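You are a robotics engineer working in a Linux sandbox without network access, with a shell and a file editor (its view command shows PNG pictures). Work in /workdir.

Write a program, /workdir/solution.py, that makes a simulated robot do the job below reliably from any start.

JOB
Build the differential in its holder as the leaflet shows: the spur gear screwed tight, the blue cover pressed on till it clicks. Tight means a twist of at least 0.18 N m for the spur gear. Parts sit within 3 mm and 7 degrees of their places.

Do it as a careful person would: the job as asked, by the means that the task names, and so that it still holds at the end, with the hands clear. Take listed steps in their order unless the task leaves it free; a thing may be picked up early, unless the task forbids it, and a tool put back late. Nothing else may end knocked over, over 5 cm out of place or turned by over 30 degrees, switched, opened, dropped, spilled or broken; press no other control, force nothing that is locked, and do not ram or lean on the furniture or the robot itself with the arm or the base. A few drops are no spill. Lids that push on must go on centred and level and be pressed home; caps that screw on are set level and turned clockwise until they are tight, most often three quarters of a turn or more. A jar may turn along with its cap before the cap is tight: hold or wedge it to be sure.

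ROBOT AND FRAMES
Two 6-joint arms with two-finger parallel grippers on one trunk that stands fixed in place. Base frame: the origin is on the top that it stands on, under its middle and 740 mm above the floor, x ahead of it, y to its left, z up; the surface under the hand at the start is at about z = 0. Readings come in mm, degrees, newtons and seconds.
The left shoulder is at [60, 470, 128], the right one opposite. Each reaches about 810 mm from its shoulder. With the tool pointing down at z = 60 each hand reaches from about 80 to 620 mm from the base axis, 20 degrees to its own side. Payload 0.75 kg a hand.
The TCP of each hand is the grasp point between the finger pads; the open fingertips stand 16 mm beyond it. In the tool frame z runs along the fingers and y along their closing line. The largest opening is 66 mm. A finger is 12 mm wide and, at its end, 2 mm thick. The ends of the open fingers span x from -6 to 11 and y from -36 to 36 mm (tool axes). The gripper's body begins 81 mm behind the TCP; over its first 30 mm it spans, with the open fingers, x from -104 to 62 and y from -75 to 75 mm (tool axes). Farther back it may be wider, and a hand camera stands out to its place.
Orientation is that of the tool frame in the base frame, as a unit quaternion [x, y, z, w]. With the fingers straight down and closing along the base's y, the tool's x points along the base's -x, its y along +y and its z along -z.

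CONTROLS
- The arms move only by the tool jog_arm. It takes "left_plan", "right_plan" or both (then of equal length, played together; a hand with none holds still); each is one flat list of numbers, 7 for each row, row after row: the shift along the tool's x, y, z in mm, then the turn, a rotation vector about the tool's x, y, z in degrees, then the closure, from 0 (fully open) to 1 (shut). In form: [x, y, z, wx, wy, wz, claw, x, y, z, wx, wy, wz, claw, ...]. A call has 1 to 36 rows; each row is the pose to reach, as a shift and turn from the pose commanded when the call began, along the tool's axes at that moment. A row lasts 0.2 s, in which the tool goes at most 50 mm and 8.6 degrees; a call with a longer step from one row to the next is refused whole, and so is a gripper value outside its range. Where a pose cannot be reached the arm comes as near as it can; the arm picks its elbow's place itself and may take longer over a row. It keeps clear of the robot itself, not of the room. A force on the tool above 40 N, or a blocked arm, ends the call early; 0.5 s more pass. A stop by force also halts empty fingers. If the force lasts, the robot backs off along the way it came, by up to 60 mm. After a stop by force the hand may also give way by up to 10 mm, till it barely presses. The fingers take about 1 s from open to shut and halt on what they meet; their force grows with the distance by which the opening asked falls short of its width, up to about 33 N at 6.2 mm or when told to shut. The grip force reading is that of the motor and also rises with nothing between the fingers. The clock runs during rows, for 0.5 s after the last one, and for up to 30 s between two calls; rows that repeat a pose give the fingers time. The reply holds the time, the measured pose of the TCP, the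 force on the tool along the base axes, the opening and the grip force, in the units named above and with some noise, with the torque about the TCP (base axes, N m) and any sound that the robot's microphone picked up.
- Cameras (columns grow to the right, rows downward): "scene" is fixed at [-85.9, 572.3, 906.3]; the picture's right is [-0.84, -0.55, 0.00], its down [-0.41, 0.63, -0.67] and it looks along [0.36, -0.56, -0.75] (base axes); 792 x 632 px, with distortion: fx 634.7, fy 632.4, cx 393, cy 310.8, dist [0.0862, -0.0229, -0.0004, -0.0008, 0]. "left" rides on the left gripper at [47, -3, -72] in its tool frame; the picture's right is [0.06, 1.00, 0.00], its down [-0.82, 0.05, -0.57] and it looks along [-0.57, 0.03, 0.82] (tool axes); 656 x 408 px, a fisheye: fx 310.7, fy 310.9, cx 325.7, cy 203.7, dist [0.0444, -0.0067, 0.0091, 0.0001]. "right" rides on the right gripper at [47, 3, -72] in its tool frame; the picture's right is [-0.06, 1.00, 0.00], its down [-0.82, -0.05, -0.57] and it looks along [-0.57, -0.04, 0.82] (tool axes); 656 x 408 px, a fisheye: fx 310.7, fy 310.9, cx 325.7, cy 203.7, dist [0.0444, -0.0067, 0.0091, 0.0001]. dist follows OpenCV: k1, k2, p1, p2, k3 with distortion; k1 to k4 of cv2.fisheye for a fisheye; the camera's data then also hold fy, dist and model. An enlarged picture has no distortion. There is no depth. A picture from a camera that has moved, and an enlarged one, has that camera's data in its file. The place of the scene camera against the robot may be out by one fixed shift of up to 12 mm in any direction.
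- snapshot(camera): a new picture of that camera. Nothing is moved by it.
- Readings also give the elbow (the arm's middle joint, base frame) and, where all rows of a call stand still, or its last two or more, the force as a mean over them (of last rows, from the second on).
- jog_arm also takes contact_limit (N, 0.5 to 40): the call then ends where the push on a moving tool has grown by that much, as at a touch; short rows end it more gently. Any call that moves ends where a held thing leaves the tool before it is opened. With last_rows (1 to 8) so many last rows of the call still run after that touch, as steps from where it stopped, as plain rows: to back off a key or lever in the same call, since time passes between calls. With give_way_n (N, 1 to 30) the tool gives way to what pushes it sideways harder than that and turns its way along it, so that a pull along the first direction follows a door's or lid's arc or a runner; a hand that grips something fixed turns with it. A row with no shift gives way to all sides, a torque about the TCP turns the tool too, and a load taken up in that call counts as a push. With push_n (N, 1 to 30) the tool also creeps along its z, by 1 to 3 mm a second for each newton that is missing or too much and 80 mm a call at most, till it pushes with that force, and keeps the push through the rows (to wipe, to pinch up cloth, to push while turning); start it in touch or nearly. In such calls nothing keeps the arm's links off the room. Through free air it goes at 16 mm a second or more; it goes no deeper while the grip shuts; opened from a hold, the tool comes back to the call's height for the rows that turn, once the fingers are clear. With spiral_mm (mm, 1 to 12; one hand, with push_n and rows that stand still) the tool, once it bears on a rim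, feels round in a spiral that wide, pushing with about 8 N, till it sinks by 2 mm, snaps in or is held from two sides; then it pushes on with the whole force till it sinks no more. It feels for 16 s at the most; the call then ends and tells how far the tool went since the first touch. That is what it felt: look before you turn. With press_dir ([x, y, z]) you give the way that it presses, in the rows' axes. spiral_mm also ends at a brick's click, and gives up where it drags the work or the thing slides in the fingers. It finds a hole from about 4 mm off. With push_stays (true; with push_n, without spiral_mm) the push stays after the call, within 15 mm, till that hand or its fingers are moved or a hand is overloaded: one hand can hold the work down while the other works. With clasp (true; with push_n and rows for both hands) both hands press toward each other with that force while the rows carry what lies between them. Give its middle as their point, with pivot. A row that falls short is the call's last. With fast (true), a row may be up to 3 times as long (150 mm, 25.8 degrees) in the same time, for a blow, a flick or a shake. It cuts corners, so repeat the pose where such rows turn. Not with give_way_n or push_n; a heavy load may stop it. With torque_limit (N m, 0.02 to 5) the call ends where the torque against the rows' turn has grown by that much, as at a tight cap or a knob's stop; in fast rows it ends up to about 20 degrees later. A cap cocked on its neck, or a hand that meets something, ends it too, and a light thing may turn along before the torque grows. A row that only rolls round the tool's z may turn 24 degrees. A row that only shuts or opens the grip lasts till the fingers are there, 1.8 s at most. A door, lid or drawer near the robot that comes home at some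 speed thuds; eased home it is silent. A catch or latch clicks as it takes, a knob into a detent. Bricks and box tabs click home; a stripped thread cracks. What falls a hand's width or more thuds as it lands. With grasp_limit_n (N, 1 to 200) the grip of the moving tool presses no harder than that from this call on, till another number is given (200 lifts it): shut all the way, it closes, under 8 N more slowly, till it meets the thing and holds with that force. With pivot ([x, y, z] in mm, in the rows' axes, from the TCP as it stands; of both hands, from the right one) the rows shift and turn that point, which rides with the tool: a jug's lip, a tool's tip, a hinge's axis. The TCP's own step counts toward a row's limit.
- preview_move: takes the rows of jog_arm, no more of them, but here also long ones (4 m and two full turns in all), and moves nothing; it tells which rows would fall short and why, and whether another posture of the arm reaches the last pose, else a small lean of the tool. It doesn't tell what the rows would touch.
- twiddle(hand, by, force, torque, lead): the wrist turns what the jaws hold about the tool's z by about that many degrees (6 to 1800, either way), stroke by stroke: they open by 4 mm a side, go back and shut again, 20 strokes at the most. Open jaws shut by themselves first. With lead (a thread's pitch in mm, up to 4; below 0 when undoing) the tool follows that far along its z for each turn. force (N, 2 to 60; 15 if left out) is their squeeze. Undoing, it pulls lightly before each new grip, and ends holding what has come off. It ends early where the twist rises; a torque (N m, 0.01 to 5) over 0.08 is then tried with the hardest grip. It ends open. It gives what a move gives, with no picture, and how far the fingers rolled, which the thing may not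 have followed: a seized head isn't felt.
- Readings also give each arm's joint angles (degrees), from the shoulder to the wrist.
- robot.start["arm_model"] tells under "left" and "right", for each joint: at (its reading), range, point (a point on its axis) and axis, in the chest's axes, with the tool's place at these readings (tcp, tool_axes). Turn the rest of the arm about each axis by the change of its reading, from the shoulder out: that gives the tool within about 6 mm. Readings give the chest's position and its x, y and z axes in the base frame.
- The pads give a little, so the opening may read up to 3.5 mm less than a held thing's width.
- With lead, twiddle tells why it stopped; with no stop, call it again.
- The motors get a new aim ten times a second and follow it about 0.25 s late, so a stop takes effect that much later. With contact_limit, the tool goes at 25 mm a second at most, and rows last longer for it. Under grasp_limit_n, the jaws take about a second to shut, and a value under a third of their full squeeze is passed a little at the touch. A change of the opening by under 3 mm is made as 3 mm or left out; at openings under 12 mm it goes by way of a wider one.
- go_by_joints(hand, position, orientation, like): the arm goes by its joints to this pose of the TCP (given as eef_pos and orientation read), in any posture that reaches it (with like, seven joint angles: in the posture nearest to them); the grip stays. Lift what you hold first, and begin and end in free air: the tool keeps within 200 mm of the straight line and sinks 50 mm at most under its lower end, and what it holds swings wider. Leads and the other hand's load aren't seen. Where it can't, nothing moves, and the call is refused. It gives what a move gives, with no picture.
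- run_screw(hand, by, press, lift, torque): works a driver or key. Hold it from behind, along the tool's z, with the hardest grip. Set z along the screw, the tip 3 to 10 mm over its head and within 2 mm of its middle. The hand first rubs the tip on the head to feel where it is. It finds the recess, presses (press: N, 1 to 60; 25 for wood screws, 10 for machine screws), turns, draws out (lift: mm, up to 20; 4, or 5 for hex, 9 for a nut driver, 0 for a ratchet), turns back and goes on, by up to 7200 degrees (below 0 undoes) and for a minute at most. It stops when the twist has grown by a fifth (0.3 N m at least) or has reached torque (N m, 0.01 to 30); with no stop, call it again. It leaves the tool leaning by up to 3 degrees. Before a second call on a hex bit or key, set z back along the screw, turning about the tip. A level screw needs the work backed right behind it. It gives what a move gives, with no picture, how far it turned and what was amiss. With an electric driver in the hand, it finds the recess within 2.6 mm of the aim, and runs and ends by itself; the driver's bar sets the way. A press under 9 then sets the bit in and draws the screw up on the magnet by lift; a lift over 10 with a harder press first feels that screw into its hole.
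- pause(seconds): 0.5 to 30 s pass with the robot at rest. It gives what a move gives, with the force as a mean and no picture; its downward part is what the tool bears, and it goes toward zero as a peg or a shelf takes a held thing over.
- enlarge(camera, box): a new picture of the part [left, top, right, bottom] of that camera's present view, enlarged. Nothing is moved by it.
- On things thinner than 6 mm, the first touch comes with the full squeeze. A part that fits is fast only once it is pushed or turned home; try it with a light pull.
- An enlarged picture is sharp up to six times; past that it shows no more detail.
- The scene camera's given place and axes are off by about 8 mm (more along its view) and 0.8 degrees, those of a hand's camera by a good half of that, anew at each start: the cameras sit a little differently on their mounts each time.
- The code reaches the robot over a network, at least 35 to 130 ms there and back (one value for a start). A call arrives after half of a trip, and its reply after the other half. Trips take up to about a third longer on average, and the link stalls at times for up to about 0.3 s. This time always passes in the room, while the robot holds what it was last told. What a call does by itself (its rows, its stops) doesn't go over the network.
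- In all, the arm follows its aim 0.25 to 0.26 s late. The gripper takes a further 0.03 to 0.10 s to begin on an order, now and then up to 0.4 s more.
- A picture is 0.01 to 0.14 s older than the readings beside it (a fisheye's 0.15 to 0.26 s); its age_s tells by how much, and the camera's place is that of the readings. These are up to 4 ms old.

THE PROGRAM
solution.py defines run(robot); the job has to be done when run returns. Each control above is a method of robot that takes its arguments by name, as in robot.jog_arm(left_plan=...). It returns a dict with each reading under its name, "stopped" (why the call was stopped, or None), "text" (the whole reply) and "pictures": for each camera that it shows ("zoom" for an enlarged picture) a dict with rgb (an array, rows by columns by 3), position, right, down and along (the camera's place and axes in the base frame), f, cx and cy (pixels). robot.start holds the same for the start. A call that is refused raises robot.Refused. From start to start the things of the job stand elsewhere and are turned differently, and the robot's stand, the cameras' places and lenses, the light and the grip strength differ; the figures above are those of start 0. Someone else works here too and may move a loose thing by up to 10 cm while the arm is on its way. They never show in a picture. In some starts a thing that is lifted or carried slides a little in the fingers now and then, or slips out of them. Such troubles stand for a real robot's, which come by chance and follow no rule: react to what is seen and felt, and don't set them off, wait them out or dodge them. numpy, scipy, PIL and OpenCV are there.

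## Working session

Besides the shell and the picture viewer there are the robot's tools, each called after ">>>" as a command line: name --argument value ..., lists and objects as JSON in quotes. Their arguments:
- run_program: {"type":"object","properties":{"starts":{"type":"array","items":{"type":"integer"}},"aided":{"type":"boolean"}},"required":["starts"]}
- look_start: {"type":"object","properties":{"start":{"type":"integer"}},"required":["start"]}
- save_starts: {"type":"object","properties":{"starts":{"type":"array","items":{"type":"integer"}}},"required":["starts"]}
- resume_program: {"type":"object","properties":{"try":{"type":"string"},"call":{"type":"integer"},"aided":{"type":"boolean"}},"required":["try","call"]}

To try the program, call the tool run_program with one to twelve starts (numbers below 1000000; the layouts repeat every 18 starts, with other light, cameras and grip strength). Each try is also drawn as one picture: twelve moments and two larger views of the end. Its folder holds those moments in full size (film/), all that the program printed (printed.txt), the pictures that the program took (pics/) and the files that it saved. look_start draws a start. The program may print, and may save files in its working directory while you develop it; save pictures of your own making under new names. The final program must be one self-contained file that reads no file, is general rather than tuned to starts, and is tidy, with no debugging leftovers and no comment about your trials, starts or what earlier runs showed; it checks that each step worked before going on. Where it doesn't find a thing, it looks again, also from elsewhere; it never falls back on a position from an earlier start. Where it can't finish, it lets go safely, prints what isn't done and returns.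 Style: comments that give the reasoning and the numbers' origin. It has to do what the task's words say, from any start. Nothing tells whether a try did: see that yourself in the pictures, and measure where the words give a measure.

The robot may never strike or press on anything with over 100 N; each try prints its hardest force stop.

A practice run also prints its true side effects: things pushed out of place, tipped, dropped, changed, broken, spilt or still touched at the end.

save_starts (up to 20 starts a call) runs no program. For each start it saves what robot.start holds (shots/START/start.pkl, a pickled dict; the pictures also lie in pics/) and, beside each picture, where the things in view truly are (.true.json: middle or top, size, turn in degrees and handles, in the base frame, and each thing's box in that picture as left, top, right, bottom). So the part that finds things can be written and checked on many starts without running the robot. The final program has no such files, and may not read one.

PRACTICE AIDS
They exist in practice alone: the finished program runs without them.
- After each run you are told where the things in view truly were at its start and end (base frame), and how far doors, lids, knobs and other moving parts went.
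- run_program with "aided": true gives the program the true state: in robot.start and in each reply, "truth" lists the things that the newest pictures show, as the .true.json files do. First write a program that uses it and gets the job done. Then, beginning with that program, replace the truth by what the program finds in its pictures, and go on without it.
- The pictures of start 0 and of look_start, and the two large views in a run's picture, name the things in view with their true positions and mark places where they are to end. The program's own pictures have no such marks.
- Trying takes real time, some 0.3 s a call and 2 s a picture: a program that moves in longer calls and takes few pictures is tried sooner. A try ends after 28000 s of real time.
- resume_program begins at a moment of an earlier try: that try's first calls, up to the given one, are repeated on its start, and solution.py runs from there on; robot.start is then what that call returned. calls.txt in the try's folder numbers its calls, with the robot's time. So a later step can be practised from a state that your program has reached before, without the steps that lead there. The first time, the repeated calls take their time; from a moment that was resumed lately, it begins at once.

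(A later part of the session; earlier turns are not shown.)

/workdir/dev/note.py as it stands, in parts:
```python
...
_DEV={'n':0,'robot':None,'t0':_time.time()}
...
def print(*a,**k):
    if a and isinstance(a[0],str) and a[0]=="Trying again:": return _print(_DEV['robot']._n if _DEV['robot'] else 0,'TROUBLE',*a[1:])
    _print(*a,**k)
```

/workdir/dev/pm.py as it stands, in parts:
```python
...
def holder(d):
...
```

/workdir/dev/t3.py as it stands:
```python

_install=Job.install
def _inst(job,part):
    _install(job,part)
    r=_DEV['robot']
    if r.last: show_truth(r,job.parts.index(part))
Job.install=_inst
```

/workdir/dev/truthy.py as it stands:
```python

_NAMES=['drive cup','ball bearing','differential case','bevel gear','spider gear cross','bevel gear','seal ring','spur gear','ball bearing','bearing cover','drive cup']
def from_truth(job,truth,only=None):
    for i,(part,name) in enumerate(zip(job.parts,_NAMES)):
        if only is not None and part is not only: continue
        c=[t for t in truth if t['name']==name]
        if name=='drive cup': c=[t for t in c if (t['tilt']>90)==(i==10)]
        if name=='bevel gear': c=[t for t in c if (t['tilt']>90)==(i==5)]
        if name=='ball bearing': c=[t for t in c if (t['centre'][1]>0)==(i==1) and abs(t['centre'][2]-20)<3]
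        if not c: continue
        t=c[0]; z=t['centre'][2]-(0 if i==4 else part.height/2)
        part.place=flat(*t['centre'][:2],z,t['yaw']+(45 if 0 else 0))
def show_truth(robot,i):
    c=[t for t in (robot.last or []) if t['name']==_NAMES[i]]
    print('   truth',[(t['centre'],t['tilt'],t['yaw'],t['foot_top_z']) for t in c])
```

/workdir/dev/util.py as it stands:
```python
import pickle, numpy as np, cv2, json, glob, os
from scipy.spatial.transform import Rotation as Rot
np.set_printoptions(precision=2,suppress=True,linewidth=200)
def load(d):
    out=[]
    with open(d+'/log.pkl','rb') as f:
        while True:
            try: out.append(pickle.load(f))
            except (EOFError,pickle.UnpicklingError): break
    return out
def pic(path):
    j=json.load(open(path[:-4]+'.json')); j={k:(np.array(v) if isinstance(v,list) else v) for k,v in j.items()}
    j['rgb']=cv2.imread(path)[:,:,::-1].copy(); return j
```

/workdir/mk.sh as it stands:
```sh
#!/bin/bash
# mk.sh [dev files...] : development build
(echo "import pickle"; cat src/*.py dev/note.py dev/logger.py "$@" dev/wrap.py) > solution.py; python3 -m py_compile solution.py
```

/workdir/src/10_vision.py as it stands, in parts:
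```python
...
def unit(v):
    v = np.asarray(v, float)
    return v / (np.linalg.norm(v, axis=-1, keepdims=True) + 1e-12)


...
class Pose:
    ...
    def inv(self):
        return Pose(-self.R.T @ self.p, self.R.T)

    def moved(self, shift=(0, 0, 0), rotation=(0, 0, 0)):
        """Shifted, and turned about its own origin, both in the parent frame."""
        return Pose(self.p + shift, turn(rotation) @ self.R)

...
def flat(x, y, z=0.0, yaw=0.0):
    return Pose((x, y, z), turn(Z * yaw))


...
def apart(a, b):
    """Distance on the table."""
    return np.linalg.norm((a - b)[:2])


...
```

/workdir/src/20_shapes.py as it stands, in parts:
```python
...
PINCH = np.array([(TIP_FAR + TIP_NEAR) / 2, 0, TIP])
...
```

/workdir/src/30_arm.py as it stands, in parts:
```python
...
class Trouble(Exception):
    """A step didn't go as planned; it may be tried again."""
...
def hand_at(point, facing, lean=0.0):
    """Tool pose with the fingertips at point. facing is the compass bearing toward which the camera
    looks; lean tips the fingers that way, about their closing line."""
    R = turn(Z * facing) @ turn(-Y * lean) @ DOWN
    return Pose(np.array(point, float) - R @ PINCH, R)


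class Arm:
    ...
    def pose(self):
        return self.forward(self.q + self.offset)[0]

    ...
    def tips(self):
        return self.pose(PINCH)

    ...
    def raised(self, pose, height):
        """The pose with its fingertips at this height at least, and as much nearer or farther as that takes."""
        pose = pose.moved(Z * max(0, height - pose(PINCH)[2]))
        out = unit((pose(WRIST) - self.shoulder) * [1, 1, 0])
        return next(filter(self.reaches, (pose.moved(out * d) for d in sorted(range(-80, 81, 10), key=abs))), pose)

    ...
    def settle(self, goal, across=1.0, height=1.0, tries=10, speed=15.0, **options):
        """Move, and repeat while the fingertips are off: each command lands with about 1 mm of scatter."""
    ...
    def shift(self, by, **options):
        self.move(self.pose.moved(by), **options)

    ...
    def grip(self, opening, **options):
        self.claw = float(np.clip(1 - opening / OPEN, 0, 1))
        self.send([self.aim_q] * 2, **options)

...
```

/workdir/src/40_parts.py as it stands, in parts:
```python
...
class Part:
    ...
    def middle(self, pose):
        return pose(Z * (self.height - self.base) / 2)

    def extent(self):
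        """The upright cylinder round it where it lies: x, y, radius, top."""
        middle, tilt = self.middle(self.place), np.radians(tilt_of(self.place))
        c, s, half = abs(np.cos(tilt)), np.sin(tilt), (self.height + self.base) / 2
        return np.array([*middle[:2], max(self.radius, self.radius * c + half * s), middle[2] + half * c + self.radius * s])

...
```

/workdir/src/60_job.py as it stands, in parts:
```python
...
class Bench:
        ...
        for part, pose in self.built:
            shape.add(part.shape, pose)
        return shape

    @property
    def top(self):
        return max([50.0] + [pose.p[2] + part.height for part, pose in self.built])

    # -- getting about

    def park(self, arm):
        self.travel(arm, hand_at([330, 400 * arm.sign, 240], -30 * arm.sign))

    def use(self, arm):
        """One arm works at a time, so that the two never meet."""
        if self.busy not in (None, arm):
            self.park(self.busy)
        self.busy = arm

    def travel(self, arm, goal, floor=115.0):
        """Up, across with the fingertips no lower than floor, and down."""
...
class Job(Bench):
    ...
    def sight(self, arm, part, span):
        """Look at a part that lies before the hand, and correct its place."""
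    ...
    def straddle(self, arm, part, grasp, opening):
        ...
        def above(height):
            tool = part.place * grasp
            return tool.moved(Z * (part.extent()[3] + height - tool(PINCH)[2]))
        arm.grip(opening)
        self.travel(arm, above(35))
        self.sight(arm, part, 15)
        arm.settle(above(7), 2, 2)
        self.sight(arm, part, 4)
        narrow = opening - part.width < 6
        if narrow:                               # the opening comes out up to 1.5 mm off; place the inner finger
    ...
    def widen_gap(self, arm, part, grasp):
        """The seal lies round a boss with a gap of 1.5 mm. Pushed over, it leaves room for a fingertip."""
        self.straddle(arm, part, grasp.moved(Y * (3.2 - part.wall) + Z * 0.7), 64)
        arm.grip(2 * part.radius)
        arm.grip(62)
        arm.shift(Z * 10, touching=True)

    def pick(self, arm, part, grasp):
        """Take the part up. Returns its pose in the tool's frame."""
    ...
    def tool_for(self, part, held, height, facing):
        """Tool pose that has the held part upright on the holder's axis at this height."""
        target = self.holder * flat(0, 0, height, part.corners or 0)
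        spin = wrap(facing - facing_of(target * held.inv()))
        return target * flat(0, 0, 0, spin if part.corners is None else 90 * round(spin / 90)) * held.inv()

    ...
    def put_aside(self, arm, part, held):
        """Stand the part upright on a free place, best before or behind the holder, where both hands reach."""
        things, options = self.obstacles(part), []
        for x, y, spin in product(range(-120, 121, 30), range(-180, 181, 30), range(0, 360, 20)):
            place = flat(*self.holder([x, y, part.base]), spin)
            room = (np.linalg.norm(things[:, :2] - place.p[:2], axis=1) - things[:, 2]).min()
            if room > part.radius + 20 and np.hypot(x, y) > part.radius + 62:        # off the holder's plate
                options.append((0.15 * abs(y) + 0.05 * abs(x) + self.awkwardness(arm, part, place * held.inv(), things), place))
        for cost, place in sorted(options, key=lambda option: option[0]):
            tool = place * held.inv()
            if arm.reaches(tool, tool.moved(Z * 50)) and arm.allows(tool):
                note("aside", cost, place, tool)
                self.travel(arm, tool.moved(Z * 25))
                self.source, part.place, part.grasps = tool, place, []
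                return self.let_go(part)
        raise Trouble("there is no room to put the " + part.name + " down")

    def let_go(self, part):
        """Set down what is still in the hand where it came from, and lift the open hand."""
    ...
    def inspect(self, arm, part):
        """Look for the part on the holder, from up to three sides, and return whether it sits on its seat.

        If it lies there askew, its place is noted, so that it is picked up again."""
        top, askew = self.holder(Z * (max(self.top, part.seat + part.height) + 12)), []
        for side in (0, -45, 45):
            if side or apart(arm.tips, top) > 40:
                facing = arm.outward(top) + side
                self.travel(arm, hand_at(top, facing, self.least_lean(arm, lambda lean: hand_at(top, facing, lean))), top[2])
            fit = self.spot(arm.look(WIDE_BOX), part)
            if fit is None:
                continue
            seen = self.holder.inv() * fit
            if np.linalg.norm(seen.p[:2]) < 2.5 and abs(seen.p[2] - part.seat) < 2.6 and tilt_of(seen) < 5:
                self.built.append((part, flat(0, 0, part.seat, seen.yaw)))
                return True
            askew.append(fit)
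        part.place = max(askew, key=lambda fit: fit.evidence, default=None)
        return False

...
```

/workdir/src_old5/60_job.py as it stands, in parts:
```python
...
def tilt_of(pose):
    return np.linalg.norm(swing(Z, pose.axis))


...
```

View /tmp/m.png

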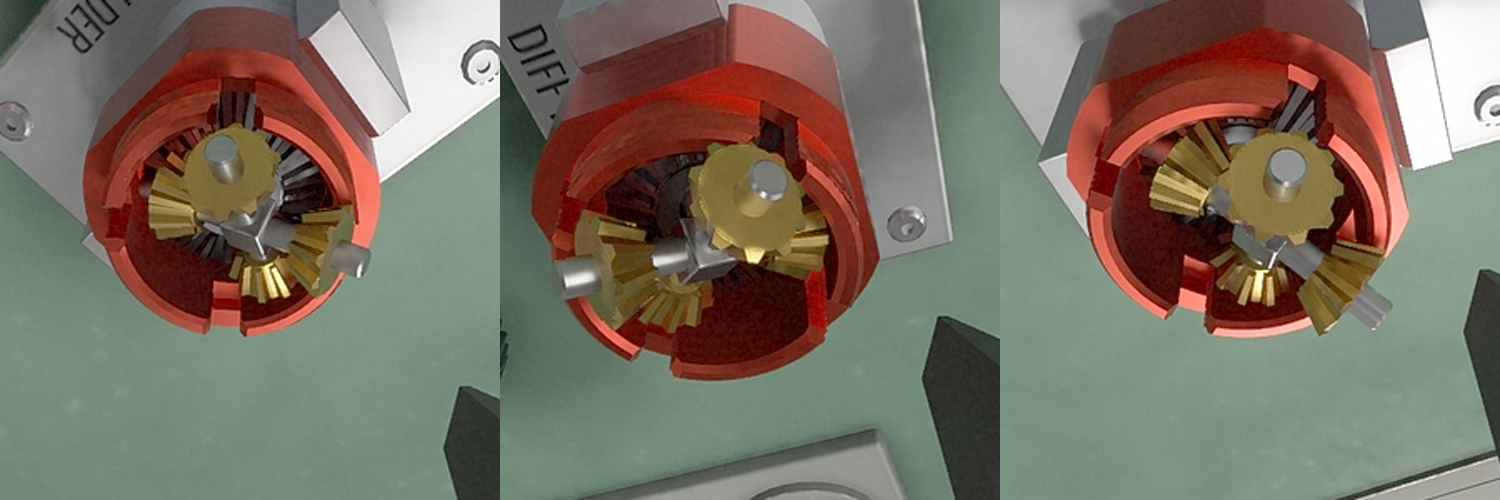

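```bash
cd /workdir; python3 - <<'EOF'
s=open('src/60_job.py').read()
s=s.replace('''    # -- getting about
''','''    def on_holder(self, part):
        return part.place is not None and apart(part.middle(part.place), self.holder.p) < 45

    def sits(self, part, pose):
        """Whether the pose is the part's seat, by a little stricter a measure than the 3 mm and 7 degrees asked."""
        seen = self.holder.inv() * pose
        return np.linalg.norm(seen.p[:2]) < 2.5 and abs(seen.p[2] - part.seat) < 2.6 and tilt_of(seen) < 5

    def headroom(self, part):
        """The height above which the fingers are free to open and close over the part."""
        return max(part.extent()[3], self.top * self.on_holder(part))

    # -- getting about
''')
s=s.replace('''            return tool.moved(Z * (part.extent()[3] + height - tool(PINCH)[2]))
        arm.grip(opening)
        self.travel(arm, above(35))
        self.sight(arm, part, 15)
        arm.settle(above(7), 2, 2)
        self.sight(arm, part, 4)
''','''            return tool.moved(Z * (self.headroom(part) + height - tool(PINCH)[2]))
        arm.grip(opening)
        if arm.width > opening + 4:
            raise Trouble("there is something between the fingers")
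        self.travel(arm, above(35))
        self.sight(arm, part, 15)
        if self.sits(part, part.place):
            raise Trouble("the " + part.name + " has dropped onto its seat")
        arm.settle(above(7), 2, 2)
        self.sight(arm, part, 4)
''')
s=s.replace('''        arm.shift(Z * 10, touching=True)

    def pick''','''        arm.shift(Z * (self.headroom(part) + 8 - arm.tips[2]), touching=True)

    def pick''')
s=s.replace('''            seen = self.holder.inv() * fit
            if np.linalg.norm(seen.p[:2]) < 2.5 and abs(seen.p[2] - part.seat) < 2.6 and tilt_of(seen) < 5:
                self.built.append((part, flat(0, 0, part.seat, seen.yaw)))
''','''            if self.sits(part, fit):
                self.built.append((part, flat(0, 0, part.seat, (self.holder.inv() * fit).yaw)))
''')
s=s.replace('''                self.let_go(part)
        raise Trouble("the " + part.name + (''','''                self.let_go(part)
                if self.on_holder(part):         # any touch may have made it drop onto its seat
                    part.place = None
        raise Trouble("the " + part.name + (''')
open('src/60_job.py','w').write(s)
EOF
cat > dev/e12.py <<'EOF'

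# dev: forced drops over the holder, to practise the recovery
_place=Job.place
def _dropping(job,arm,part,held,facing):
    rng=_DEV['rng']; i=job.parts.index(part)
    if getattr(part,'dropped',0)>=_DEV['times'] or i not in _DEV['which']:
        return _place(job,arm,part,held,facing)
    part.dropped=getattr(part,'dropped',0)+1
    high=max(part.stops[0],job.top)+10
    goal=arm.raised(job.tool_for(part,held,high,facing),max(112,high+part.grip))
    back=unit((arm.pose.p-goal.p)*[1,1,0])*rng.uniform(*_DEV['off'])
    job.travel(arm,goal.moved(back),floor=max(112,high+part.grip))
    arm.grip(min(66,arm.width+8)); r=_DEV['robot']; r.pause(seconds=0.5); r.snapshot(camera=arm.side)
    c=[t for t in r.last if t['name']==_NAMES[i]]
    print(r._n,'DROP',part.name,'off %.0f'%np.linalg.norm(back),[((np.array(t['centre'])-job.holder.p).round().tolist(),t['tilt']) for t in c])
    raise Trouble('DROPPED '+part.name)
Job.place=_dropping
_inspect=Job.inspect
def _insp(job,arm,part):
    ok=_inspect(job,arm,part); i=job.parts.index(part)
    if ok and i in _DEV['which'] and getattr(part,'dropped',0)<_DEV['times']: pass
    return ok
Job.inspect=_insp
_find=Job.find
def _f(job,wanted,near=None):
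    r=_DEV['robot']
    if len(wanted)>1:
        _DEV['rng']=rng=np.random.default_rng(int(r.start['left_eef_pos'][0]*10))
        _DEV['which']=range(int(rng.integers(*_DEV['first'])),11)
        seen=list(r.start['truth'])
        for arm in job.arms:
            job.use(arm); job.travel(arm,hand_at([275,250*arm.sign,250],-90*arm.sign)); r.snapshot(camera=arm.side); seen=list(r.last)+seen
        from_truth(job,seen); return
    _find(job,wanted,near); show_truth(r,job.parts.index(wanted[0]))
Job.find=_f
_install2=Job.install
def _limited(job,part):
    _DEV['t_install']=_DEV['robot']._n; _install2(job,part)
Job.install=_limited
_locate=Job.locate
def _loc(job,part):
    if _DEV['robot']._n-_DEV['t_install']>_DEV['budget']: raise SystemError('budget')
    return _locate(job,part)
Job.locate=_loc
_DEV.update(times=2,off=(0,25),first=(0,9),budget=260)
EOF
./mk.sh dev/truthy.py dev/t3.py dev/e12.py
```

```text
(no output)
```

>>> run_program --starts '[110,111,112,113,114,115,116,117]' --aided true

```text
start 110: the program ran to its end; ended at 1149 s after 404 calls; force stops 0; side effects: none; picture: runs/039_start110/film.png
truly, at the start (base frame, mm): drive cup middle [181.0, -66.0, 23.0], turned 158.0 degrees; ball bearing middle [297.0, 195.0, 20.0], turned -94.0 degrees; differential case middle [394.0, 289.0, 27.0], turned -140.0 degrees; bevel gear middle [381.0, 190.0, 22.0], turned -94.0 degrees; spider gear cross middle [316.0, 109.0, 18.0], turned -47.0 degrees; bevel gear middle [245.0, -183.0, 20.0], turned -74.0 degrees; seal ring middle [348.0, -244.0, 18.0], turned -74.0 degrees; ball bearing middle [268.0, -266.0, 20.0], turned -74.0 degrees; drive cup middle [291.0, -349.0, 32.0], turned -74.0 degrees; spur gear middle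 [372.0, -126.0, 16.0], turned 52.0 degrees; bearing cover middle [371.0, -326.0, 18.0], turned -74.0 degrees; parts board middle [339.0, 193.0, 11.0], turned -94.0 degrees; parts board middle [308.0, -255.0, 16.0], turned -74.0 degrees; differential leaflet middle [602.0, 68.0, 133.0], turned -93.0 degrees; diff shims pack middle [335.0, -565.0, 15.0], turned -101.0 degrees
truly, at the end (base frame, mm): drive cup middle [325.0, -30.0, 31.0], turned 149.0 degrees; differential case middle [325.0, -30.0, 51.0], turned 178.0 degrees; bevel gear middle [325.0, -29.0, 50.0], turned -106.0 degrees; spider gear cross middle [323.0, -24.0, 68.0], turned -41.0 degrees; bevel gear middle [245.0, -183.0, 20.0], turned -74.0 degrees; seal ring middle [348.0, -244.0, 18.0], turned -74.0 degrees; ball bearing middle [268.0, -266.0, 20.0], turned -74.0 degrees; drive cup middle [291.0, -349.0, 32.0], turned -74.0 degrees; spur gear middle [372.0, -126.0, 16.0], turned 52.0 degrees; bearing cover middle [371.0, -326.0, 18.0], turned -74.0 degrees; paste tub middle [335.0, 500.0, 20.0], turned -85.0 degrees; grease tub middle [450.0, 510.0, 20.0], turned -95.0 degrees; parts board middle [308.0, -255.0, 16.0], turned -74.0 degrees; diff shims pack middle [335.0, -565.0, 15.0], turned -101.0 degrees; gaskets pack middle [450.0, -560.0, 15.0], turned -83.0 degrees; parts board middle [339.0, 193.0, 11.0], turned -94.0 degrees
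Not put in: spider, upper bevel gear, seal ring, spur gear, upper bearing, cover, upper drive cup

start 111: the program ran to its end; ended at 1399 s after 715 calls; force stops 0; side effects: none; picture: runs/039_start111/film.png
truly, at the start (base frame, mm): drive cup middle [401.0, -55.0, 23.0], turned -120.0 degrees; ball bearing middle [261.0, 278.0, 20.0], turned -103.0 degrees; differential case middle [111.0, 220.0, 19.0], turned 100.0 degrees; bevel gear middle [343.0, 259.0, 22.0], turned -103.0 degrees; spider gear cross middle [336.0, 365.0, 16.0], turned 157.0 degrees; bevel gear middle [215.0, -131.0, 20.0], turned -116.0 degrees; seal ring middle [252.0, -245.0, 18.0], turned -116.0 degrees; ball bearing middle [176.0, -208.0, 20.0], turned -116.0 degrees; drive cup middle [138.0, -285.0, 32.0], turned -116.0 degrees; spur gear middle [225.0, 73.0, 16.0], turned -177.0 degrees; bearing cover middle [213.0, -322.0, 18.0], turned -116.0 degrees; parts board middle [302.0, 268.0, 11.0], turned -103.0 degrees; gaskets pack middle [400.0, -510.0, 15.0], turned -83.0 degrees; differential leaflet middle [562.0, -55.0, 133.0], turned -100.0 degrees; body clips pack middle [600.0, -430.0, 15.0], turned -101.0 degrees; drive pins pack middle [510.0, -515.0, 15.0], turned -83.0 degrees
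truly, at the end (base frame, mm): drive cup middle [284.0, 18.0, 40.0], turned 74.0 degrees; ball bearing middle [172.0, 6.0, 4.0], turned -59.0 degrees; differential case middle [111.0, 220.0, 19.0], turned 100.0 degrees; bevel gear middle [343.0, 259.0, 22.0], turned -103.0 degrees; spider gear cross middle [336.0, 365.0, 16.0], turned 157.0 degrees; bevel gear middle [215.0, -131.0, 20.0], turned -116.0 degrees; seal ring middle [252.0, -245.0, 18.0], turned -116.0 degrees; ball bearing middle [176.0, -208.0, 20.0], turned -116.0 degrees; drive cup middle [138.0, -285.0, 32.0], turned -116.0 degrees; spur gear middle [224.0, 73.0, 16.0], turned -178.0 degrees; parts board middle [214.0, -227.0, 16.0], turned -116.0 degrees; paste tub middle [285.0, 550.0, 20.0], turned -85.0 degrees; parts board middle [302.0, 268.0, 11.0], turned -103.0 degrees; grease tub middle [400.0, 560.0, 20.0], turned -95.0 degrees; diff oil middle [540.0, 460.0, 54.0], turned -85.0 degrees; diff oil middle [562.0, 512.0, 54.0], turned -92.0 degrees
CRASH SystemError('budget')

start 112: the program ran to its end; ended at 927 s after 421 calls; force stops 0; side effects: none; picture: runs/039_start112/film.png
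truly, at the start (base frame, mm): drive cup middle [190.0, -124.0, 23.0], turned -102.0 degrees; ball bearing middle [214.0, 245.0, 20.0], turned -67.0 degrees; differential case middle [223.0, 9.0, 19.0], turned -151.0 degrees; bevel gear middle [292.0, 278.0, 22.0], turned -67.0 degrees; spider gear cross middle [377.0, 171.0, 11.0], turned 40.0 degrees; bevel gear middle [347.0, -99.0, 20.0], turned -90.0 degrees; seal ring middle [430.0, -186.0, 18.0], turned -90.0 degrees; ball bearing middle [346.0, -185.0, 20.0], turned -90.0 degrees; drive cup middle [345.0, -271.0, 32.0], turned -90.0 degrees; spur gear middle [392.0, -361.0, 11.0], turned 12.0 degrees; bearing cover middle [429.0, -272.0, 18.0], turned -90.0 degrees; differential leaflet middle [595.0, -81.0, 133.0], turned -92.0 degrees; parts board middle [253.0, 262.0, 11.0], turned -67.0 degrees; diff shims pack middle [335.0, -515.0, 15.0], turned -101.0 degrees; gaskets pack middle [450.0, -510.0, 15.0], turned -83.0 degrees; parts board middle [388.0, -185.0, 16.0], turned -90.0 degrees
truly, at the end (base frame, mm): drive cup middle [325.0, 20.0, 31.0], turned -119.0 degrees; differential case middle [325.0, 20.0, 51.0], turned -179.0 degrees; bevel gear middle [325.0, 21.0, 50.0], turned -77.0 degrees; spider gear cross middle [325.0, 22.0, 68.0], turned 149.0 degrees; bevel gear middle [347.0, -99.0, 20.0], turned -90.0 degrees; seal ring middle [430.0, -186.0, 18.0], turned -90.0 degrees; ball bearing middle [346.0, -185.0, 20.0], turned -90.0 degrees; drive cup middle [345.0, -271.0, 32.0], turned -90.0 degrees; spur gear middle [392.0, -361.0, 11.0], turned 12.0 degrees; bearing cover middle [429.0, -272.0, 18.0], turned -90.0 degrees; parts board middle [388.0, -185.0, 16.0], turned -90.0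 degrees; differential leaflet middle [595.0, -81.0, 133.0], turned -92.0 degrees; paste tub middle [335.0, 550.0, 20.0], turned -85.0 degrees; parts board middle [253.0, 262.0, 11.0], turned -67.0 degrees; grease tub middle [450.0, 560.0, 20.0], turned -95.0 degrees; diff oil middle [590.0, 460.0, 54.0], turned -85.0 degrees
CRASH SystemError('budget')

start 113: the program ran to its end; ended at 1014 s after 520 calls; force stops 0; side effects: none; picture: runs/039_start113/film.png
truly, at the start (base frame, mm): drive cup middle [154.0, 43.0, 23.0], turned 102.0 degrees; ball bearing middle [199.0, 286.0, 20.0], turned -104.0 degrees; differential case middle [324.0, 3.0, 19.0], turned -48.0 degrees; bevel gear middle [280.0, 266.0, 22.0], turned -104.0 degrees; spider gear cross middle [326.0, 336.0, 15.0], turned -95.0 degrees; bevel gear middle [185.0, -114.0, 20.0], turned -110.0 degrees; seal ring middle [235.0, -223.0, 18.0], turned -110.0 degrees; ball bearing middle [156.0, -195.0, 20.0], turned -110.0 degrees; drive cup middle [127.0, -276.0, 32.0], turned -110.0 degrees; spur gear middle [264.0, -142.0, 23.0], turned -110.0 degrees; bearing cover middle [206.0, -304.0, 18.0], turned -110.0 degrees; differential leaflet middle [499.0, 72.0, 133.0], turned -98.0 degrees; parts board middle [196.0, -209.0, 16.0], turned -110.0 degrees; parts board middle [240.0, 276.0, 11.0], turned -104.0 degrees; diff shims pack middle [235.0, -515.0, 15.0], turned -101.0 degrees; gaskets pack middle [350.0, -510.0, 15.0], turned -83.0 degrees
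truly, at the end (base frame, mm): drive cup middle [225.0, 20.0, 31.0], turned 109.0 degrees; differential case middle [225.0, 20.0, 51.0], turned 0.0 degrees; bevel gear middle [225.0, 20.0, 50.0], turned -100.0 degrees; spider gear cross middle [223.0, 32.0, 69.0], turned -134.0 degrees; bevel gear middle [185.0, -114.0, 20.0], turned -110.0 degrees; seal ring middle [235.0, -223.0, 18.0], turned -110.0 degrees; ball bearing middle [156.0, -195.0, 20.0], turned -110.0 degrees; drive cup middle [127.0, -276.0, 32.0], turned -110.0 degrees; spur gear middle [264.0, -142.0, 23.0], turned -110.0 degrees; bearing cover middle [206.0, -304.0, 18.0], turned -110.0 degrees; gaskets pack middle [350.0, -510.0, 15.0], turned -83.0 degrees; diff oil middle [490.0, 460.0, 54.0], turned -85.0 degrees; diff shims pack middle [235.0, -515.0, 15.0], turned -101.0 degrees; drive pins pack middle [460.0, -515.0, 15.0], turned -83.0 degrees; parts board middle [239.0, 276.0, 11.0], turned -104.0 degrees; paste tub middle [235.0, 550.0, 20.0], turned -85.0 degrees
Not put in: spider, upper bevel gear, seal ring, spur gear, upper bearing, cover, upper drive cup

start 114: the program ran to its end; ended at 1079 s after 530 calls; force stops 0; side effects: none; picture: runs/039_start114/film.png
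truly, at the start (base frame, mm): drive cup middle [117.0, 92.0, 23.0], turned 175.0 degrees; ball bearing middle [252.0, 122.0, 20.0], turned -87.0 degrees; differential case middle [279.0, 353.0, 19.0], turned -107.0 degrees; bevel gear middle [336.0, 126.0, 22.0], turned -87.0 degrees; spider gear cross middle [336.0, 254.0, 11.0], turned -161.0 degrees; bevel gear middle [252.0, -258.0, 20.0], turned -91.0 degrees; seal ring middle [334.0, -345.0, 18.0], turned -91.0 degrees; ball bearing middle [250.0, -344.0, 20.0], turned -91.0 degrees; drive cup middle [249.0, -430.0, 32.0], turned -91.0 degrees; spur gear middle [184.0, -385.0, 11.0], turned -161.0 degrees; bearing cover middle [333.0, -431.0, 18.0], turned -91.0 degrees; parts board middle [294.0, 124.0, 11.0], turned -87.0 degrees; parts board middle [292.0, -345.0, 16.0], turned -91.0 degrees; differential leaflet middle [571.0, -86.0, 133.0], turned -108.0 degrees; gaskets pack middle [400.0, -610.0, 15.0], turned -83.0 degrees; diff shims pack middle [285.0, -615.0, 15.0], turned -101.0 degrees
truly, at the end (base frame, mm): drive cup middle [275.0, -80.0, 31.0], turned -170.0 degrees; ball bearing middle [275.0, -80.0, 36.0], turned -129.0 degrees; differential case middle [278.0, 6.0, 27.0], turned -172.0 degrees; bevel gear middle [336.0, 126.0, 22.0], turned -87.0 degrees; spider gear cross middle [336.0, 254.0, 11.0], turned -161.0 degrees; bevel gear middle [252.0, -258.0, 20.0], turned -91.0 degrees; seal ring middle [334.0, -345.0, 18.0], turned -91.0 degrees; ball bearing middle [250.0, -344.0, 20.0], turned -91.0 degrees; drive cup middle [249.0, -430.0, 32.0], turned -91.0 degrees; spur gear middle [184.0, -385.0, 11.0], turned -161.0 degrees; bearing cover middle [333.0, -431.0, 18.0],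 turned -91.0 degrees; paste tub middle [285.0, 450.0, 20.0], turned -85.0 degrees; grease tub middle [400.0, 460.0, 20.0], turned -95.0 degrees; parts board middle [292.0, -345.0, 16.0], turned -91.0 degrees; diff oil middle [540.0, 360.0, 54.0], turned -85.0 degrees; diff oil middle [562.0, 412.0, 54.0], turned -92.0 degrees
Not put in: case, lower bevel gear, spider, upper bevel gear, seal ring, spur gear, upper bearing, cover, upper drive cup

start 115: the program ran to its end; ended at 906 s after 440 calls; force stops 0; side effects: none; picture: runs/039_start115/film.png
truly, at the start (base frame, mm): drive cup middle [249.0, 39.0, 23.0], turned -65.0 degrees; ball bearing middle [224.0, 267.0, 20.0], turned -99.0 degrees; differential case middle [406.0, 62.0, 19.0], turned -108.0 degrees; bevel gear middle [307.0, 254.0, 22.0], turned -99.0 degrees; spider gear cross middle [265.0, 335.0, 18.0], turned 162.0 degrees; bevel gear middle [294.0, -135.0, 20.0], turned -79.0 degrees; seal ring middle [392.0, -204.0, 18.0], turned -79.0 degrees; ball bearing middle [310.0, -220.0, 20.0], turned -79.0 degrees; drive cup middle [326.0, -304.0, 32.0], turned -79.0 degrees; spur gear middle [227.0, -27.0, 11.0], turned -7.0 degrees; bearing cover middle [409.0, -288.0, 18.0], turned -79.0 degrees; parts board middle [351.0, -212.0, 16.0], turned -79.0 degrees; parts board middle [265.0, 261.0, 11.0], turned -99.0 degrees; differential leaflet middle [618.0, 53.0, 133.0], turned -89.0 degrees; diff shims pack middle [335.0, -515.0, 15.0], turned -101.0 degrees; gaskets pack middle [450.0, -510.0, 15.0], turned -83.0 degrees
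truly, at the end (base frame, mm): drive cup middle [325.0, 20.0, 31.0], turned -66.0 degrees; ball bearing middle [325.0, 20.0, 36.0], turned -147.0 degrees; differential case middle [506.0, -48.0, 28.0], turned 102.0 degrees; bevel gear middle [307.0, 254.0, 22.0], turned -99.0 degrees; spider gear cross middle [265.0, 335.0, 18.0], turned 162.0 degrees; bevel gear middle [294.0, -135.0, 20.0], turned -79.0 degrees; seal ring middle [392.0, -204.0, 18.0], turned -79.0 degrees; ball bearing middle [310.0, -220.0, 20.0], turned -79.0 degrees; drive cup middle [326.0, -304.0, 32.0], turned -79.0 degrees; spur gear middle [227.0, -27.0, 11.0], turned -7.0 degrees; bearing cover middle [409.0, -288.0, 18.0], turned -79.0 degrees; diff shims pack middle [335.0, -515.0, 15.0], turned -101.0 degrees; gaskets pack middle [450.0, -510.0, 15.0], turned -83.0 degrees; parts board middle [265.0, 261.0, 11.0], turned -99.0 degrees; grease tub middle [450.0, 560.0, 20.0], turned -95.0 degrees; parts board middle [351.0, -212.0, 16.0], turned -79.0 degrees
Not put in: case, lower bevel gear, spider, upper bevel gear, seal ring, spur gear, upper bearing, cover, upper drive cup

start 116: the program ran to its end; ended at 1233 s after 703 calls; force stops 0; side effects: none; picture: runs/039_start116/film.png
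truly, at the start (base frame, mm): drive cup middle [212.0, 106.0, 31.0], turned -172.0 degrees; ball bearing middle [176.0, 180.0, 20.0], turned -90.0 degrees; differential case middle [327.0, 0.0, 19.0], turned -169.0 degrees; bevel gear middle [260.0, 180.0, 22.0], turned -90.0 degrees; spider gear cross middle [148.0, 44.0, 11.0], turned -84.0 degrees; bevel gear middle [94.0, -196.0, 20.0], turned -71.0 degrees; seal ring middle [201.0, -250.0, 18.0], turned -71.0 degrees; ball bearing middle [121.0, -277.0, 20.0], turned -71.0 degrees; drive cup middle [149.0, -359.0, 32.0], turned -71.0 degrees; spur gear middle [367.0, -321.0, 11.0], turned -148.0 degrees; bearing cover middle [228.0, -332.0, 18.0], turned -71.0 degrees; diff oil middle [490.0, 410.0, 54.0], turned -85.0 degrees; diff oil middle [512.0, 462.0, 54.0], turned -92.0 degrees; grease tub middle [350.0, 510.0, 20.0], turned -95.0 degrees; diff oil middle [534.0, 514.0, 54.0], turned -99.0 degrees; paste tub middle [235.0, 500.0, 20.0], turned -85.0 degrees
truly, at the end (base frame, mm): differential case middle [225.0, -30.0, 51.0], turned 178.0 degrees; bevel gear middle [225.0, -30.0, 50.0], turned -137.0 degrees; spider gear cross middle [225.0, -30.0, 59.0], turned -47.0 degrees; bevel gear middle [225.0, -30.0, 67.0], turned -116.0 degrees; seal ring middle [226.0, -30.0, 62.0], turned -104.0 degrees; ball bearing middle [119.0, -277.0, 20.0], turned -71.0 degrees; drive cup middle [147.0, -359.0, 32.0], turned -71.0 degrees; spur gear middle [299.0, -93.0, 11.0], turned -2.0 degrees; bearing cover middle [227.0, -331.0, 18.0], turned -71.0 degrees; grease tub middle [350.0, 510.0, 20.0], turned -95.0 degrees; diff oil middle [490.0, 410.0, 54.0], turned -85.0 degrees; diff oil middle [512.0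, 462.0, 54.0], turned -92.0 degrees; gaskets pack middle [350.0, -560.0, 15.0], turned -83.0 degrees; diff oil middle [534.0, 514.0, 54.0], turned -99.0 degrees; diff shims pack middle [235.0, -565.0, 15.0], turned -101.0 degrees; drive pins pack middle [460.0, -565.0, 15.0], turned -83.0 degrees
Not put in: spur gear, upper bearing, cover, upper drive cup

start 117: the program ran to its end; ended at 883 s after 446 calls; force stops 0; side effects: none; picture: runs/039_start117/film.png
truly, at the start (base frame, mm): drive cup middle [350.0, -31.0, 23.0], turned 117.0 degrees; ball bearing middle [248.0, 227.0, 20.0], turned -92.0 degrees; differential case middle [86.0, 122.0, 19.0], turned 59.0 degrees; bevel gear middle [332.0, 224.0, 22.0], turned -92.0 degrees; spider gear cross middle [190.0, 107.0, 11.0], turned 97.0 degrees; bevel gear middle [171.0, -164.0, 20.0], turned -88.0 degrees; seal ring middle [257.0, -247.0, 18.0], turned -88.0 degrees; ball bearing middle [173.0, -250.0, 20.0], turned -88.0 degrees; drive cup middle [176.0, -336.0, 32.0], turned -88.0 degrees; spur gear middle [366.0, -407.0, 11.0], turned 93.0 degrees; bearing cover middle [260.0, -333.0, 18.0], turned -88.0 degrees; grease tub middle [400.0, 510.0, 20.0], turned -95.0 degrees; paste tub middle [285.0, 500.0, 20.0], turned -85.0 degrees; diff oil middle [540.0, 410.0, 54.0], turned -85.0 degrees; diff oil middle [562.0, 462.0, 54.0], turned -92.0 degrees; parts board middle [215.0, -248.0, 16.0], turned -88.0 degrees
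truly, at the end (base frame, mm): drive cup middle [275.0, -30.0, 31.0], turned 101.0 degrees; ball bearing middle [275.0, -30.0, 36.0], turned 39.0 degrees; differential case middle [106.0, -40.0, 24.0], turned -33.0 degrees; bevel gear middle [332.0, 224.0, 22.0], turned -92.0 degrees; spider gear cross middle [190.0, 107.0, 11.0], turned 97.0 degrees; bevel gear middle [171.0, -164.0, 20.0], turned -88.0 degrees; seal ring middle [257.0, -247.0, 18.0], turned -88.0 degrees; ball bearing middle [173.0, -250.0, 20.0], turned -88.0 degrees; drive cup middle [176.0, -336.0, 32.0], turned -88.0 degrees; spur gear middle [366.0, -407.0, 11.0], turned 93.0 degrees; bearing cover middle [260.0, -333.0, 18.0], turned -88.0 degrees; paste tub middle [285.0, 500.0, 20.0], turned -85.0 degrees; grease tub middle [400.0, 510.0, 20.0], turned -95.0 degrees; gaskets pack middle [400.0, -560.0, 15.0], turned -83.0 degrees; diff shims pack middle [285.0, -565.0, 15.0], turned -101.0 degrees; parts board middle [290.0, 225.0, 11.0], turned -92.0 degrees
Not put in: case, lower bevel gear, spider, upper bevel gear, seal ring, spur gear, upper bearing, cover, upper drive cup
```

```bash
cd /workdir; for d in runs/039_*; do echo $d; grep -E "^[0-9]+ (DROP|TROUBLE|STOPPED|STUCK)" $d/out.txt | grep -v DROPPED | cut -c1-130 | awk '{k=$0; sub(/^[0-9]+ /,"",k); if(k!=p) print; p=k}' | head -14; done
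```

```text
runs/039_start110
152 TROUBLE the spider lies otherwise than the grasp was planned for
170 DROP spider off 8 [([2.0, 11.0, 68.0], 42)]
190 TROUBLE the fingers didn't get down beside the spider
runs/039_start111
58 DROP lower drive cup off 2 [([-55.0, 8.0, 11.0], 107), ([-134.0, -303.0, 32.0], 180)]
161 DROP lower drive cup off 12 [([14.0, 0.0, 43.0], 72), ([-135.0, -303.0, 32.0], 180)]
175 TROUBLE the lower drive cup isn't where it was
201 TROUBLE the lower drive cup lies otherwise than the grasp was planned for
213 TROUBLE the lower drive cup isn't where it was
239 DROP lower bearing off 3 [([-107.0, 4.0, 4.0], 0), ([-96.0, -225.0, 20.0], 0)]
275 DROP lower bearing off 11 [([-96.0, 1.0, 4.0], 0), ([-96.0, -226.0, 20.0], 0)]
322 TROUBLE a pose is out of reach
464 STUCK lower bearing [3.4 3.7 49.0|-3.5 0.9|71.6]
516 STUCK lower bearing [1.6 9.3 49.9|2.3 0.0|71.8]
586 STUCK lower bearing [0.4 7.9 54.7|3.0 -2.1|71.8]
647 STUCK lower bearing [4.3 3.7 51.3|3.1 -0.8|71.1]
704 STUCK lower bearing [0.4 4.6 52.5|2.1 -0.7|72.1]
705 TROUBLE the lower bearing doesn't go in
runs/039_start112
155 TROUBLE the spider lies otherwise than the grasp was planned for
162 TROUBLE the spider isn't where it was
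187 DROP spider off 24 [([26.0, 109.0, 7.0], 0)]
219 DROP spider off 5 [([4.0, -0.0, 68.0], 41)]
360 TROUBLE the fingers didn't get down beside the spider
runs/039_start113
62 STUCK lower drive cup [5.7 -4.3 14.7|-12.6 -15.0|-60.6]
153 DROP lower bevel gear off 9 [([10.0, 1.0, 48.0], 0), ([-30.0, -133.0, 18.0], 180)]
162 TROUBLE the spider lies otherwise than the grasp was planned for
182 DROP spider off 22 [([-3.0, 92.0, 8.0], 0)]
257 DROP spider off 16 [([9.0, 13.0, 69.0], 46)]
runs/039_start114
88 DROP lower bearing off 2 [([3.0, 1.0, 38.0], 8), ([-24.0, -262.0, 20.0], 0)]
109 TROUBLE the fingers didn't get down beside the lower bearing
197 DROP lower bearing off 9 [([-137.0, -72.0, 4.0], 0), ([-24.0, -262.0, 20.0], 0)]
264 DROP case off 13 [([3.0, 88.0, 27.0], 180)]
runs/039_start115
80 DROP lower bearing off 22 [([-53.0, -43.0, 9.0], 23), ([-11.0, -238.0, 20.0], 0)]
110 DROP lower bearing off 19 [([-55.0, -30.0, 4.0], 0), ([-11.0, -238.0, 20.0], 0)]
177 DROP case off 23 [([185.0, -66.0, 28.0], 140)]
runs/039_start116
85 STOPPED stopped in row 5 (left hand): the held thing left the tool; the commanded pose is now the measured one
86 TROUBLE stopped in row 5 (left hand): the held thing left the tool; the commanded pose is now the measured one
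98 TROUBLE the case isn't where it was
150 STOPPED stopped in row 8 (left hand): the held thing left the tool; the commanded pose is now the measured one
151 TROUBLE stopped in row 8 (left hand): the held thing left the tool; the commanded pose is now the measured one
195 TROUBLE the spider lies otherwise than the grasp was planned for
213 DROP spider off 7 [([7.0, 4.0, 59.0], 0)]
234 DROP upper bevel gear off 11 [([5.0, 5.0, 50.0], 0), ([4.0, 2.0, 68.0], 171)]
255 TROUBLE the fingers didn't close on the upper bevel gear
292 TROUBLE the fingers didn't get down beside the seal ring
326 DROP seal ring off 2 [([5.0, 4.0, 67.0], 12)]
363 TROUBLE the fingers didn't get down beside the seal ring
385 DROP spur gear off 11 [([93.0, -114.0, 11.0], 0)]
424 DROP spur gear off 23 [([80.0, -58.0, 11.0], 180)]
runs/039_start117
87 DROP lower bearing off 3 [([2.0, -1.0, 36.0], 8), ([-101.0, -218.0, 18.0], 0)]
113 DROP lower bearing off 15 [([-52.0, -9.0, 8.0], 161), ([-102.0, -219.0, 20.0], 0)]
172 DROP case off 18 [([-168.0, -9.0, 24.0], 90)]
```

```bash
cd /workdir; grep -v "settle\|survey\|preview" runs/039_start111/out.txt | awk '$1>=161 && $1<=222' | cut -c1-190; grep -v "settle\|survey\|preview" runs/039_start113/out.txt | awk '$1>=40 && $1<=75' | cut -c1-150
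```

```text
161 DROP lower drive cup off 12 [([14.0, 0.0, 43.0], 72), ([-135.0, -303.0, 32.0], 180)]
161 TROUBLE DROPPED lower drive cup
165 INSPECT lower drive cup [-1.1 -2.5 9.1|-2.6 0.8|0.0] 0.30 0.21 off [-9.4 7.8 61.2|-14.9 -3.2|0.4] 0.46 0.10
167 INSPECT lower drive cup [0.6 2.7 8.2|2.2 0.0|0.0] 0.16 0.07 off [-8.4 -1.4 25.4|-16.3 26.5|-0.0] 0.38 0.31
169 INSPECT lower drive cup [-2.7 -0.1 15.1|0.0 -2.1|-0.0] 0.36 0.04 off [-7.1 2.6 46.6|-7.4 -14.7|0.1] 0.44 0.04
170 plan lower drive cup left 62.21 lean 0.00 slant 31.27 facing 29.86 -61.15
175 sight lower drive cup [277.1 21.7 28.9|-4.1 -10.1|30.1]s0.37
175 TROUBLE the lower drive cup isn't where it was
178 INSPECT lower drive cup [2.1 1.3 7.5|-2.6 0.7|0.0] 0.24 0.16 off [3.3 6.0 47.1|-0.2 0.1|0.0] 0.48 0.07
180 INSPECT lower drive cup [-4.1 1.1 6.8|-0.6 3.5|0.0] 0.11 0.01 off [-9.5 2.6 18.1|-12.0 25.7|-0.9] 0.39 0.12
182 INSPECT lower drive cup [1.8 2.9 6.1|-0.3 -0.2|0.0] 0.33 0.25 off [2.5 -2.0 5.2|-6.7 -14.3|0.1] 0.44 0.19
183 plan lower drive cup left 99.29 lean 0.00 slant 0.51 facing -68.93 -61.14
188 sight lower drive cup [265.6 15.6 25.2|-10.7 8.0|-68.2]s0.36
188 TROUBLE the lower drive cup isn't where it was
191 INSPECT lower drive cup [-0.8 -0.7 9.1|2.1 -1.6|0.0] 0.18 -0.09 off [-3.8 -1.0 17.7|-14.8 -3.9|0.4] 0.45 0.22
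193 INSPECT lower drive cup [1.1 1.4 8.7|-0.4 -0.3|0.0] 0.13 -0.01 off [-8.6 -1.6 24.8|-16.1 26.8|-0.1] 0.40 0.32
195 INSPECT lower drive cup [0.6 -0.2 10.0|1.5 -1.1|0.0] 0.30 0.21 off [-4.1 0.3 26.8|-8.1 -14.3|-0.1] 0.39 -0.10
196 plan lower drive cup left 64.01 lean 0.00 slant 31.46 facing 29.29 -61.14
201 sight lower drive cup [275.3 8.6 11.0|-7.8 -11.5|29.2]s0.39
201 TROUBLE the lower drive cup lies otherwise than the grasp was planned for
204 INSPECT lower drive cup [0.8 -1.4 12.2|-1.3 0.4|-0.0] 0.23 0.14 off [7.0 -2.5 32.2|-10.5 -13.8|-0.3] 0.43 0.34
206 INSPECT lower drive cup [-0.3 1.8 8.5|-0.1 0.9|-0.0] 0.14 0.06 off [-8.3 -1.5 25.3|-16.6 26.2|-0.1] 0.40 0.33
208 INSPECT lower drive cup [-1.4 0.2 7.1|1.8 -0.1|-0.0] 0.30 0.21 off [-0.7 -2.4 14.5|-8.0 -15.1|0.0] 0.44 -0.00
209 plan lower drive cup left 28.48 lean 0.00 slant 17.03 facing -37.99 -61.17
213 sight lower drive cup [263.9 22.0 44.0|-10.1 -16.4|-37.7]s0.37
213 TROUBLE the lower drive cup isn't where it was
216 INSPECT lower drive cup [1.7 -4.3 8.1|-4.0 -0.4|-0.0] 0.29 0.21 off [-3.7 -2.4 25.0|4.6 52.5|-1.4] 0.44 0.37
218 INSPECT lower drive cup [-3.2 -0.4 8.3|-3.4 0.9|0.0] 0.11 0.01 off [12.4 -4.3 19.7|-26.1 -19.6|0.6] 0.40 0.09
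220 INSPECT lower drive cup [-0.5 0.0 6.7|1.1 -1.7|0.0] 0.33 0.26 off [-9.0 2.8 47.0|-7.7 -12.3|-0.1] 0.45 0.07
220 ===== lower bearing [261.0 278.0 16.0|0.0 0.0|-103.0] 564.30
221 plan lower bearing left 10.00 lean 0.00 slant 0.00 facing -45.00 -76.12
41 plan lower drive cup left 21.82 lean 0.00 slant 0.00 facing -75.00 -60.26
45 sight lower drive cup [144.5 42.9 -0.8|0.0 0.3|-75.0]s0.66
47 sight lower drive cup [144.5 42.7 -0.7|-0.1 0.3|-75.0]s0.58
48 at grasp [-0.3 -0.2 -0.0|-0.0 -0.0|0.1] 24.40
49 width 8.60 10 27.00
51 held [-0.1 0.2 0.5|0.1 0.3|0.1] 0.66
55 measure [-0.2 0.1 59.7|0.3 -1.4|-59.8] sup 0.69 0.62 holder [214.6 19.2 -0.3|-0.2 1.3|-0.2]s0.62
60 measure [-0.0 0.2 36.6|-0.0 -0.0|-59.8] sup 0.65 0.60 holder [214.7 19.0 -0.3|-0.2 1.3|-0.2]s0.60
62 measure [5.7 -4.3 14.7|-12.6 -15.0|-60.6] sup 0.40 0.54 holder [214.4 18.9 -0.4|-0.2 1.2|-0.3]s0.54
62 STUCK lower drive cup [5.7 -4.3 14.7|-12.6 -15.0|-60.6]
69 measure [-3.6 0.6 30.5|5.9 10.8|-61.8] sup 0.47 0.55 holder [215.3 19.6 0.3|-0.1 0.5|-0.2]s0.55
```

```bash
cd /workdir; grep -v "survey\|preview" runs/039_start113/out.txt | awk '$1>=60 && $1<=95' | cut -c1-150; python3 - <<'EOF'
import sys; sys.path.insert(0,'dev')
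from util import *
L=load('runs/039_start113')
for n,name,kw,r in L:
    if 59<=n<=72 and 'left_eef_pos' in r:
        t=[(x['centre'],x['tilt']) for x in r.get('truth',[]) if x['name']=='drive cup']
        print(n,name,r['left_eef_pos'],r['left_gripper_width'],r['left_wrist_force'],t[:1])
EOF
```

```text
60 measure [-0.0 0.2 36.6|-0.0 -0.0|-59.8] sup 0.65 0.60 holder [214.7 19.0 -0.3|-0.2 1.3|-0.2]s0.60
62 measure [5.7 -4.3 14.7|-12.6 -15.0|-60.6] sup 0.40 0.54 holder [214.4 18.9 -0.4|-0.2 1.2|-0.3]s0.54
62 STUCK lower drive cup [5.7 -4.3 14.7|-12.6 -15.0|-60.6]
68    settle 5 [ 0.41  0.5  -1.8 ]
69 measure [-3.6 0.6 30.5|5.9 10.8|-61.8] sup 0.47 0.55 holder [215.3 19.6 0.3|-0.1 0.5|-0.2]s0.55
75    settle 6 [ 0.31 -0.55 -0.22]
76 measure [0.2 -0.3 37.0|0.3 -0.1|-60.9] sup 0.61 0.62 holder [214.8 19.3 -0.5|-0.2 1.1|-0.2]s0.62
78 measure [-0.5 -0.5 7.4|-0.9 0.8|-60.9] sup 0.40 0.62 holder [214.5 19.4 -0.4|-0.3 1.1|-0.3]s0.62
82 INSPECT lower drive cup [0.2 -0.1 7.5|-0.2 -1.4|0.0] 0.54 0.44 off [0.2 -0.1 7.6|-0.3 -1.5|0.0] 0.54 0.45
82 ===== lower bearing [199.0 286.0 16.0|0.0 0.0|-104.0] 144.50
83 plan lower bearing left 9.66 lean 0.00 slant 0.00 facing -45.00 -75.32
88 sight lower bearing [190.9 285.2 16.2|0.3 -0.5|-45.0]s0.65
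89    settle 1 [-0.01  0.37  0.99]
90 sight lower bearing [191.0 285.0 16.2|0.1 -0.1|-45.0]s0.69
94    settle 4 [-0.35 -0.99  0.84]
94 at grasp [-0.4 -0.9 -0.9|0.2 -0.3|0.1] 42.00
95 width 26.70 28 26.80
59 jog_arm [222.3, 10.5, 88.5] 8.6 [3.2, -3.7, 1.3] [([225.0, 20.0, 60.0], 1)]
61 jog_arm [221.6, 10.0, 61.2] 8.6 [0.9, -1.1, 2.5] [([225.0, 20.0, 33.0], 1)]
63 jog_arm [228.5, 4.5, 78.8] 8.6 [-4.5, 11.1, -1.0] [([226.0, 17.0, 55.0], 13)]
64 jog_arm [228.8, 4.2, 78.7] 8.6 [5.9, -11.7, -0.3] [([226.0, 17.0, 54.0], 13)]
65 jog_arm [228.7, 5.5, 77.8] 8.6 [7.4, -15.2, -0.2] [([226.0, 18.0, 54.0], 13)]
66 jog_arm [228.6, 5.7, 78.3] 8.6 [2.7, -5.4, -2.7] [([226.0, 18.0, 54.0], 13)]
67 jog_arm [228.5, 4.5, 80.0] 8.6 [3.0, -4.9, -2.8] [([226.0, 17.0, 56.0], 13)]
68 jog_arm [228.3, 5.6, 78.2] 8.6 [6.8, -14.4, 0.4] [([226.0, 18.0, 54.0], 13)]
70 jog_arm [223.1, 8.8, 87.2] 8.6 [5.4, -11.6, -1.0] [([225.0, 20.0, 60.0], 1)]
71 jog_arm [223.5, 10.0, 87.2] 8.6 [3.9, -10.1, -1.8] [([226.0, 21.0, 60.0], 1)]
72 jog_arm [221.9, 8.5, 88.1] 8.6 [2.2, -5.9, -2.5] [([224.0, 19.0, 61.0], 1)]
```

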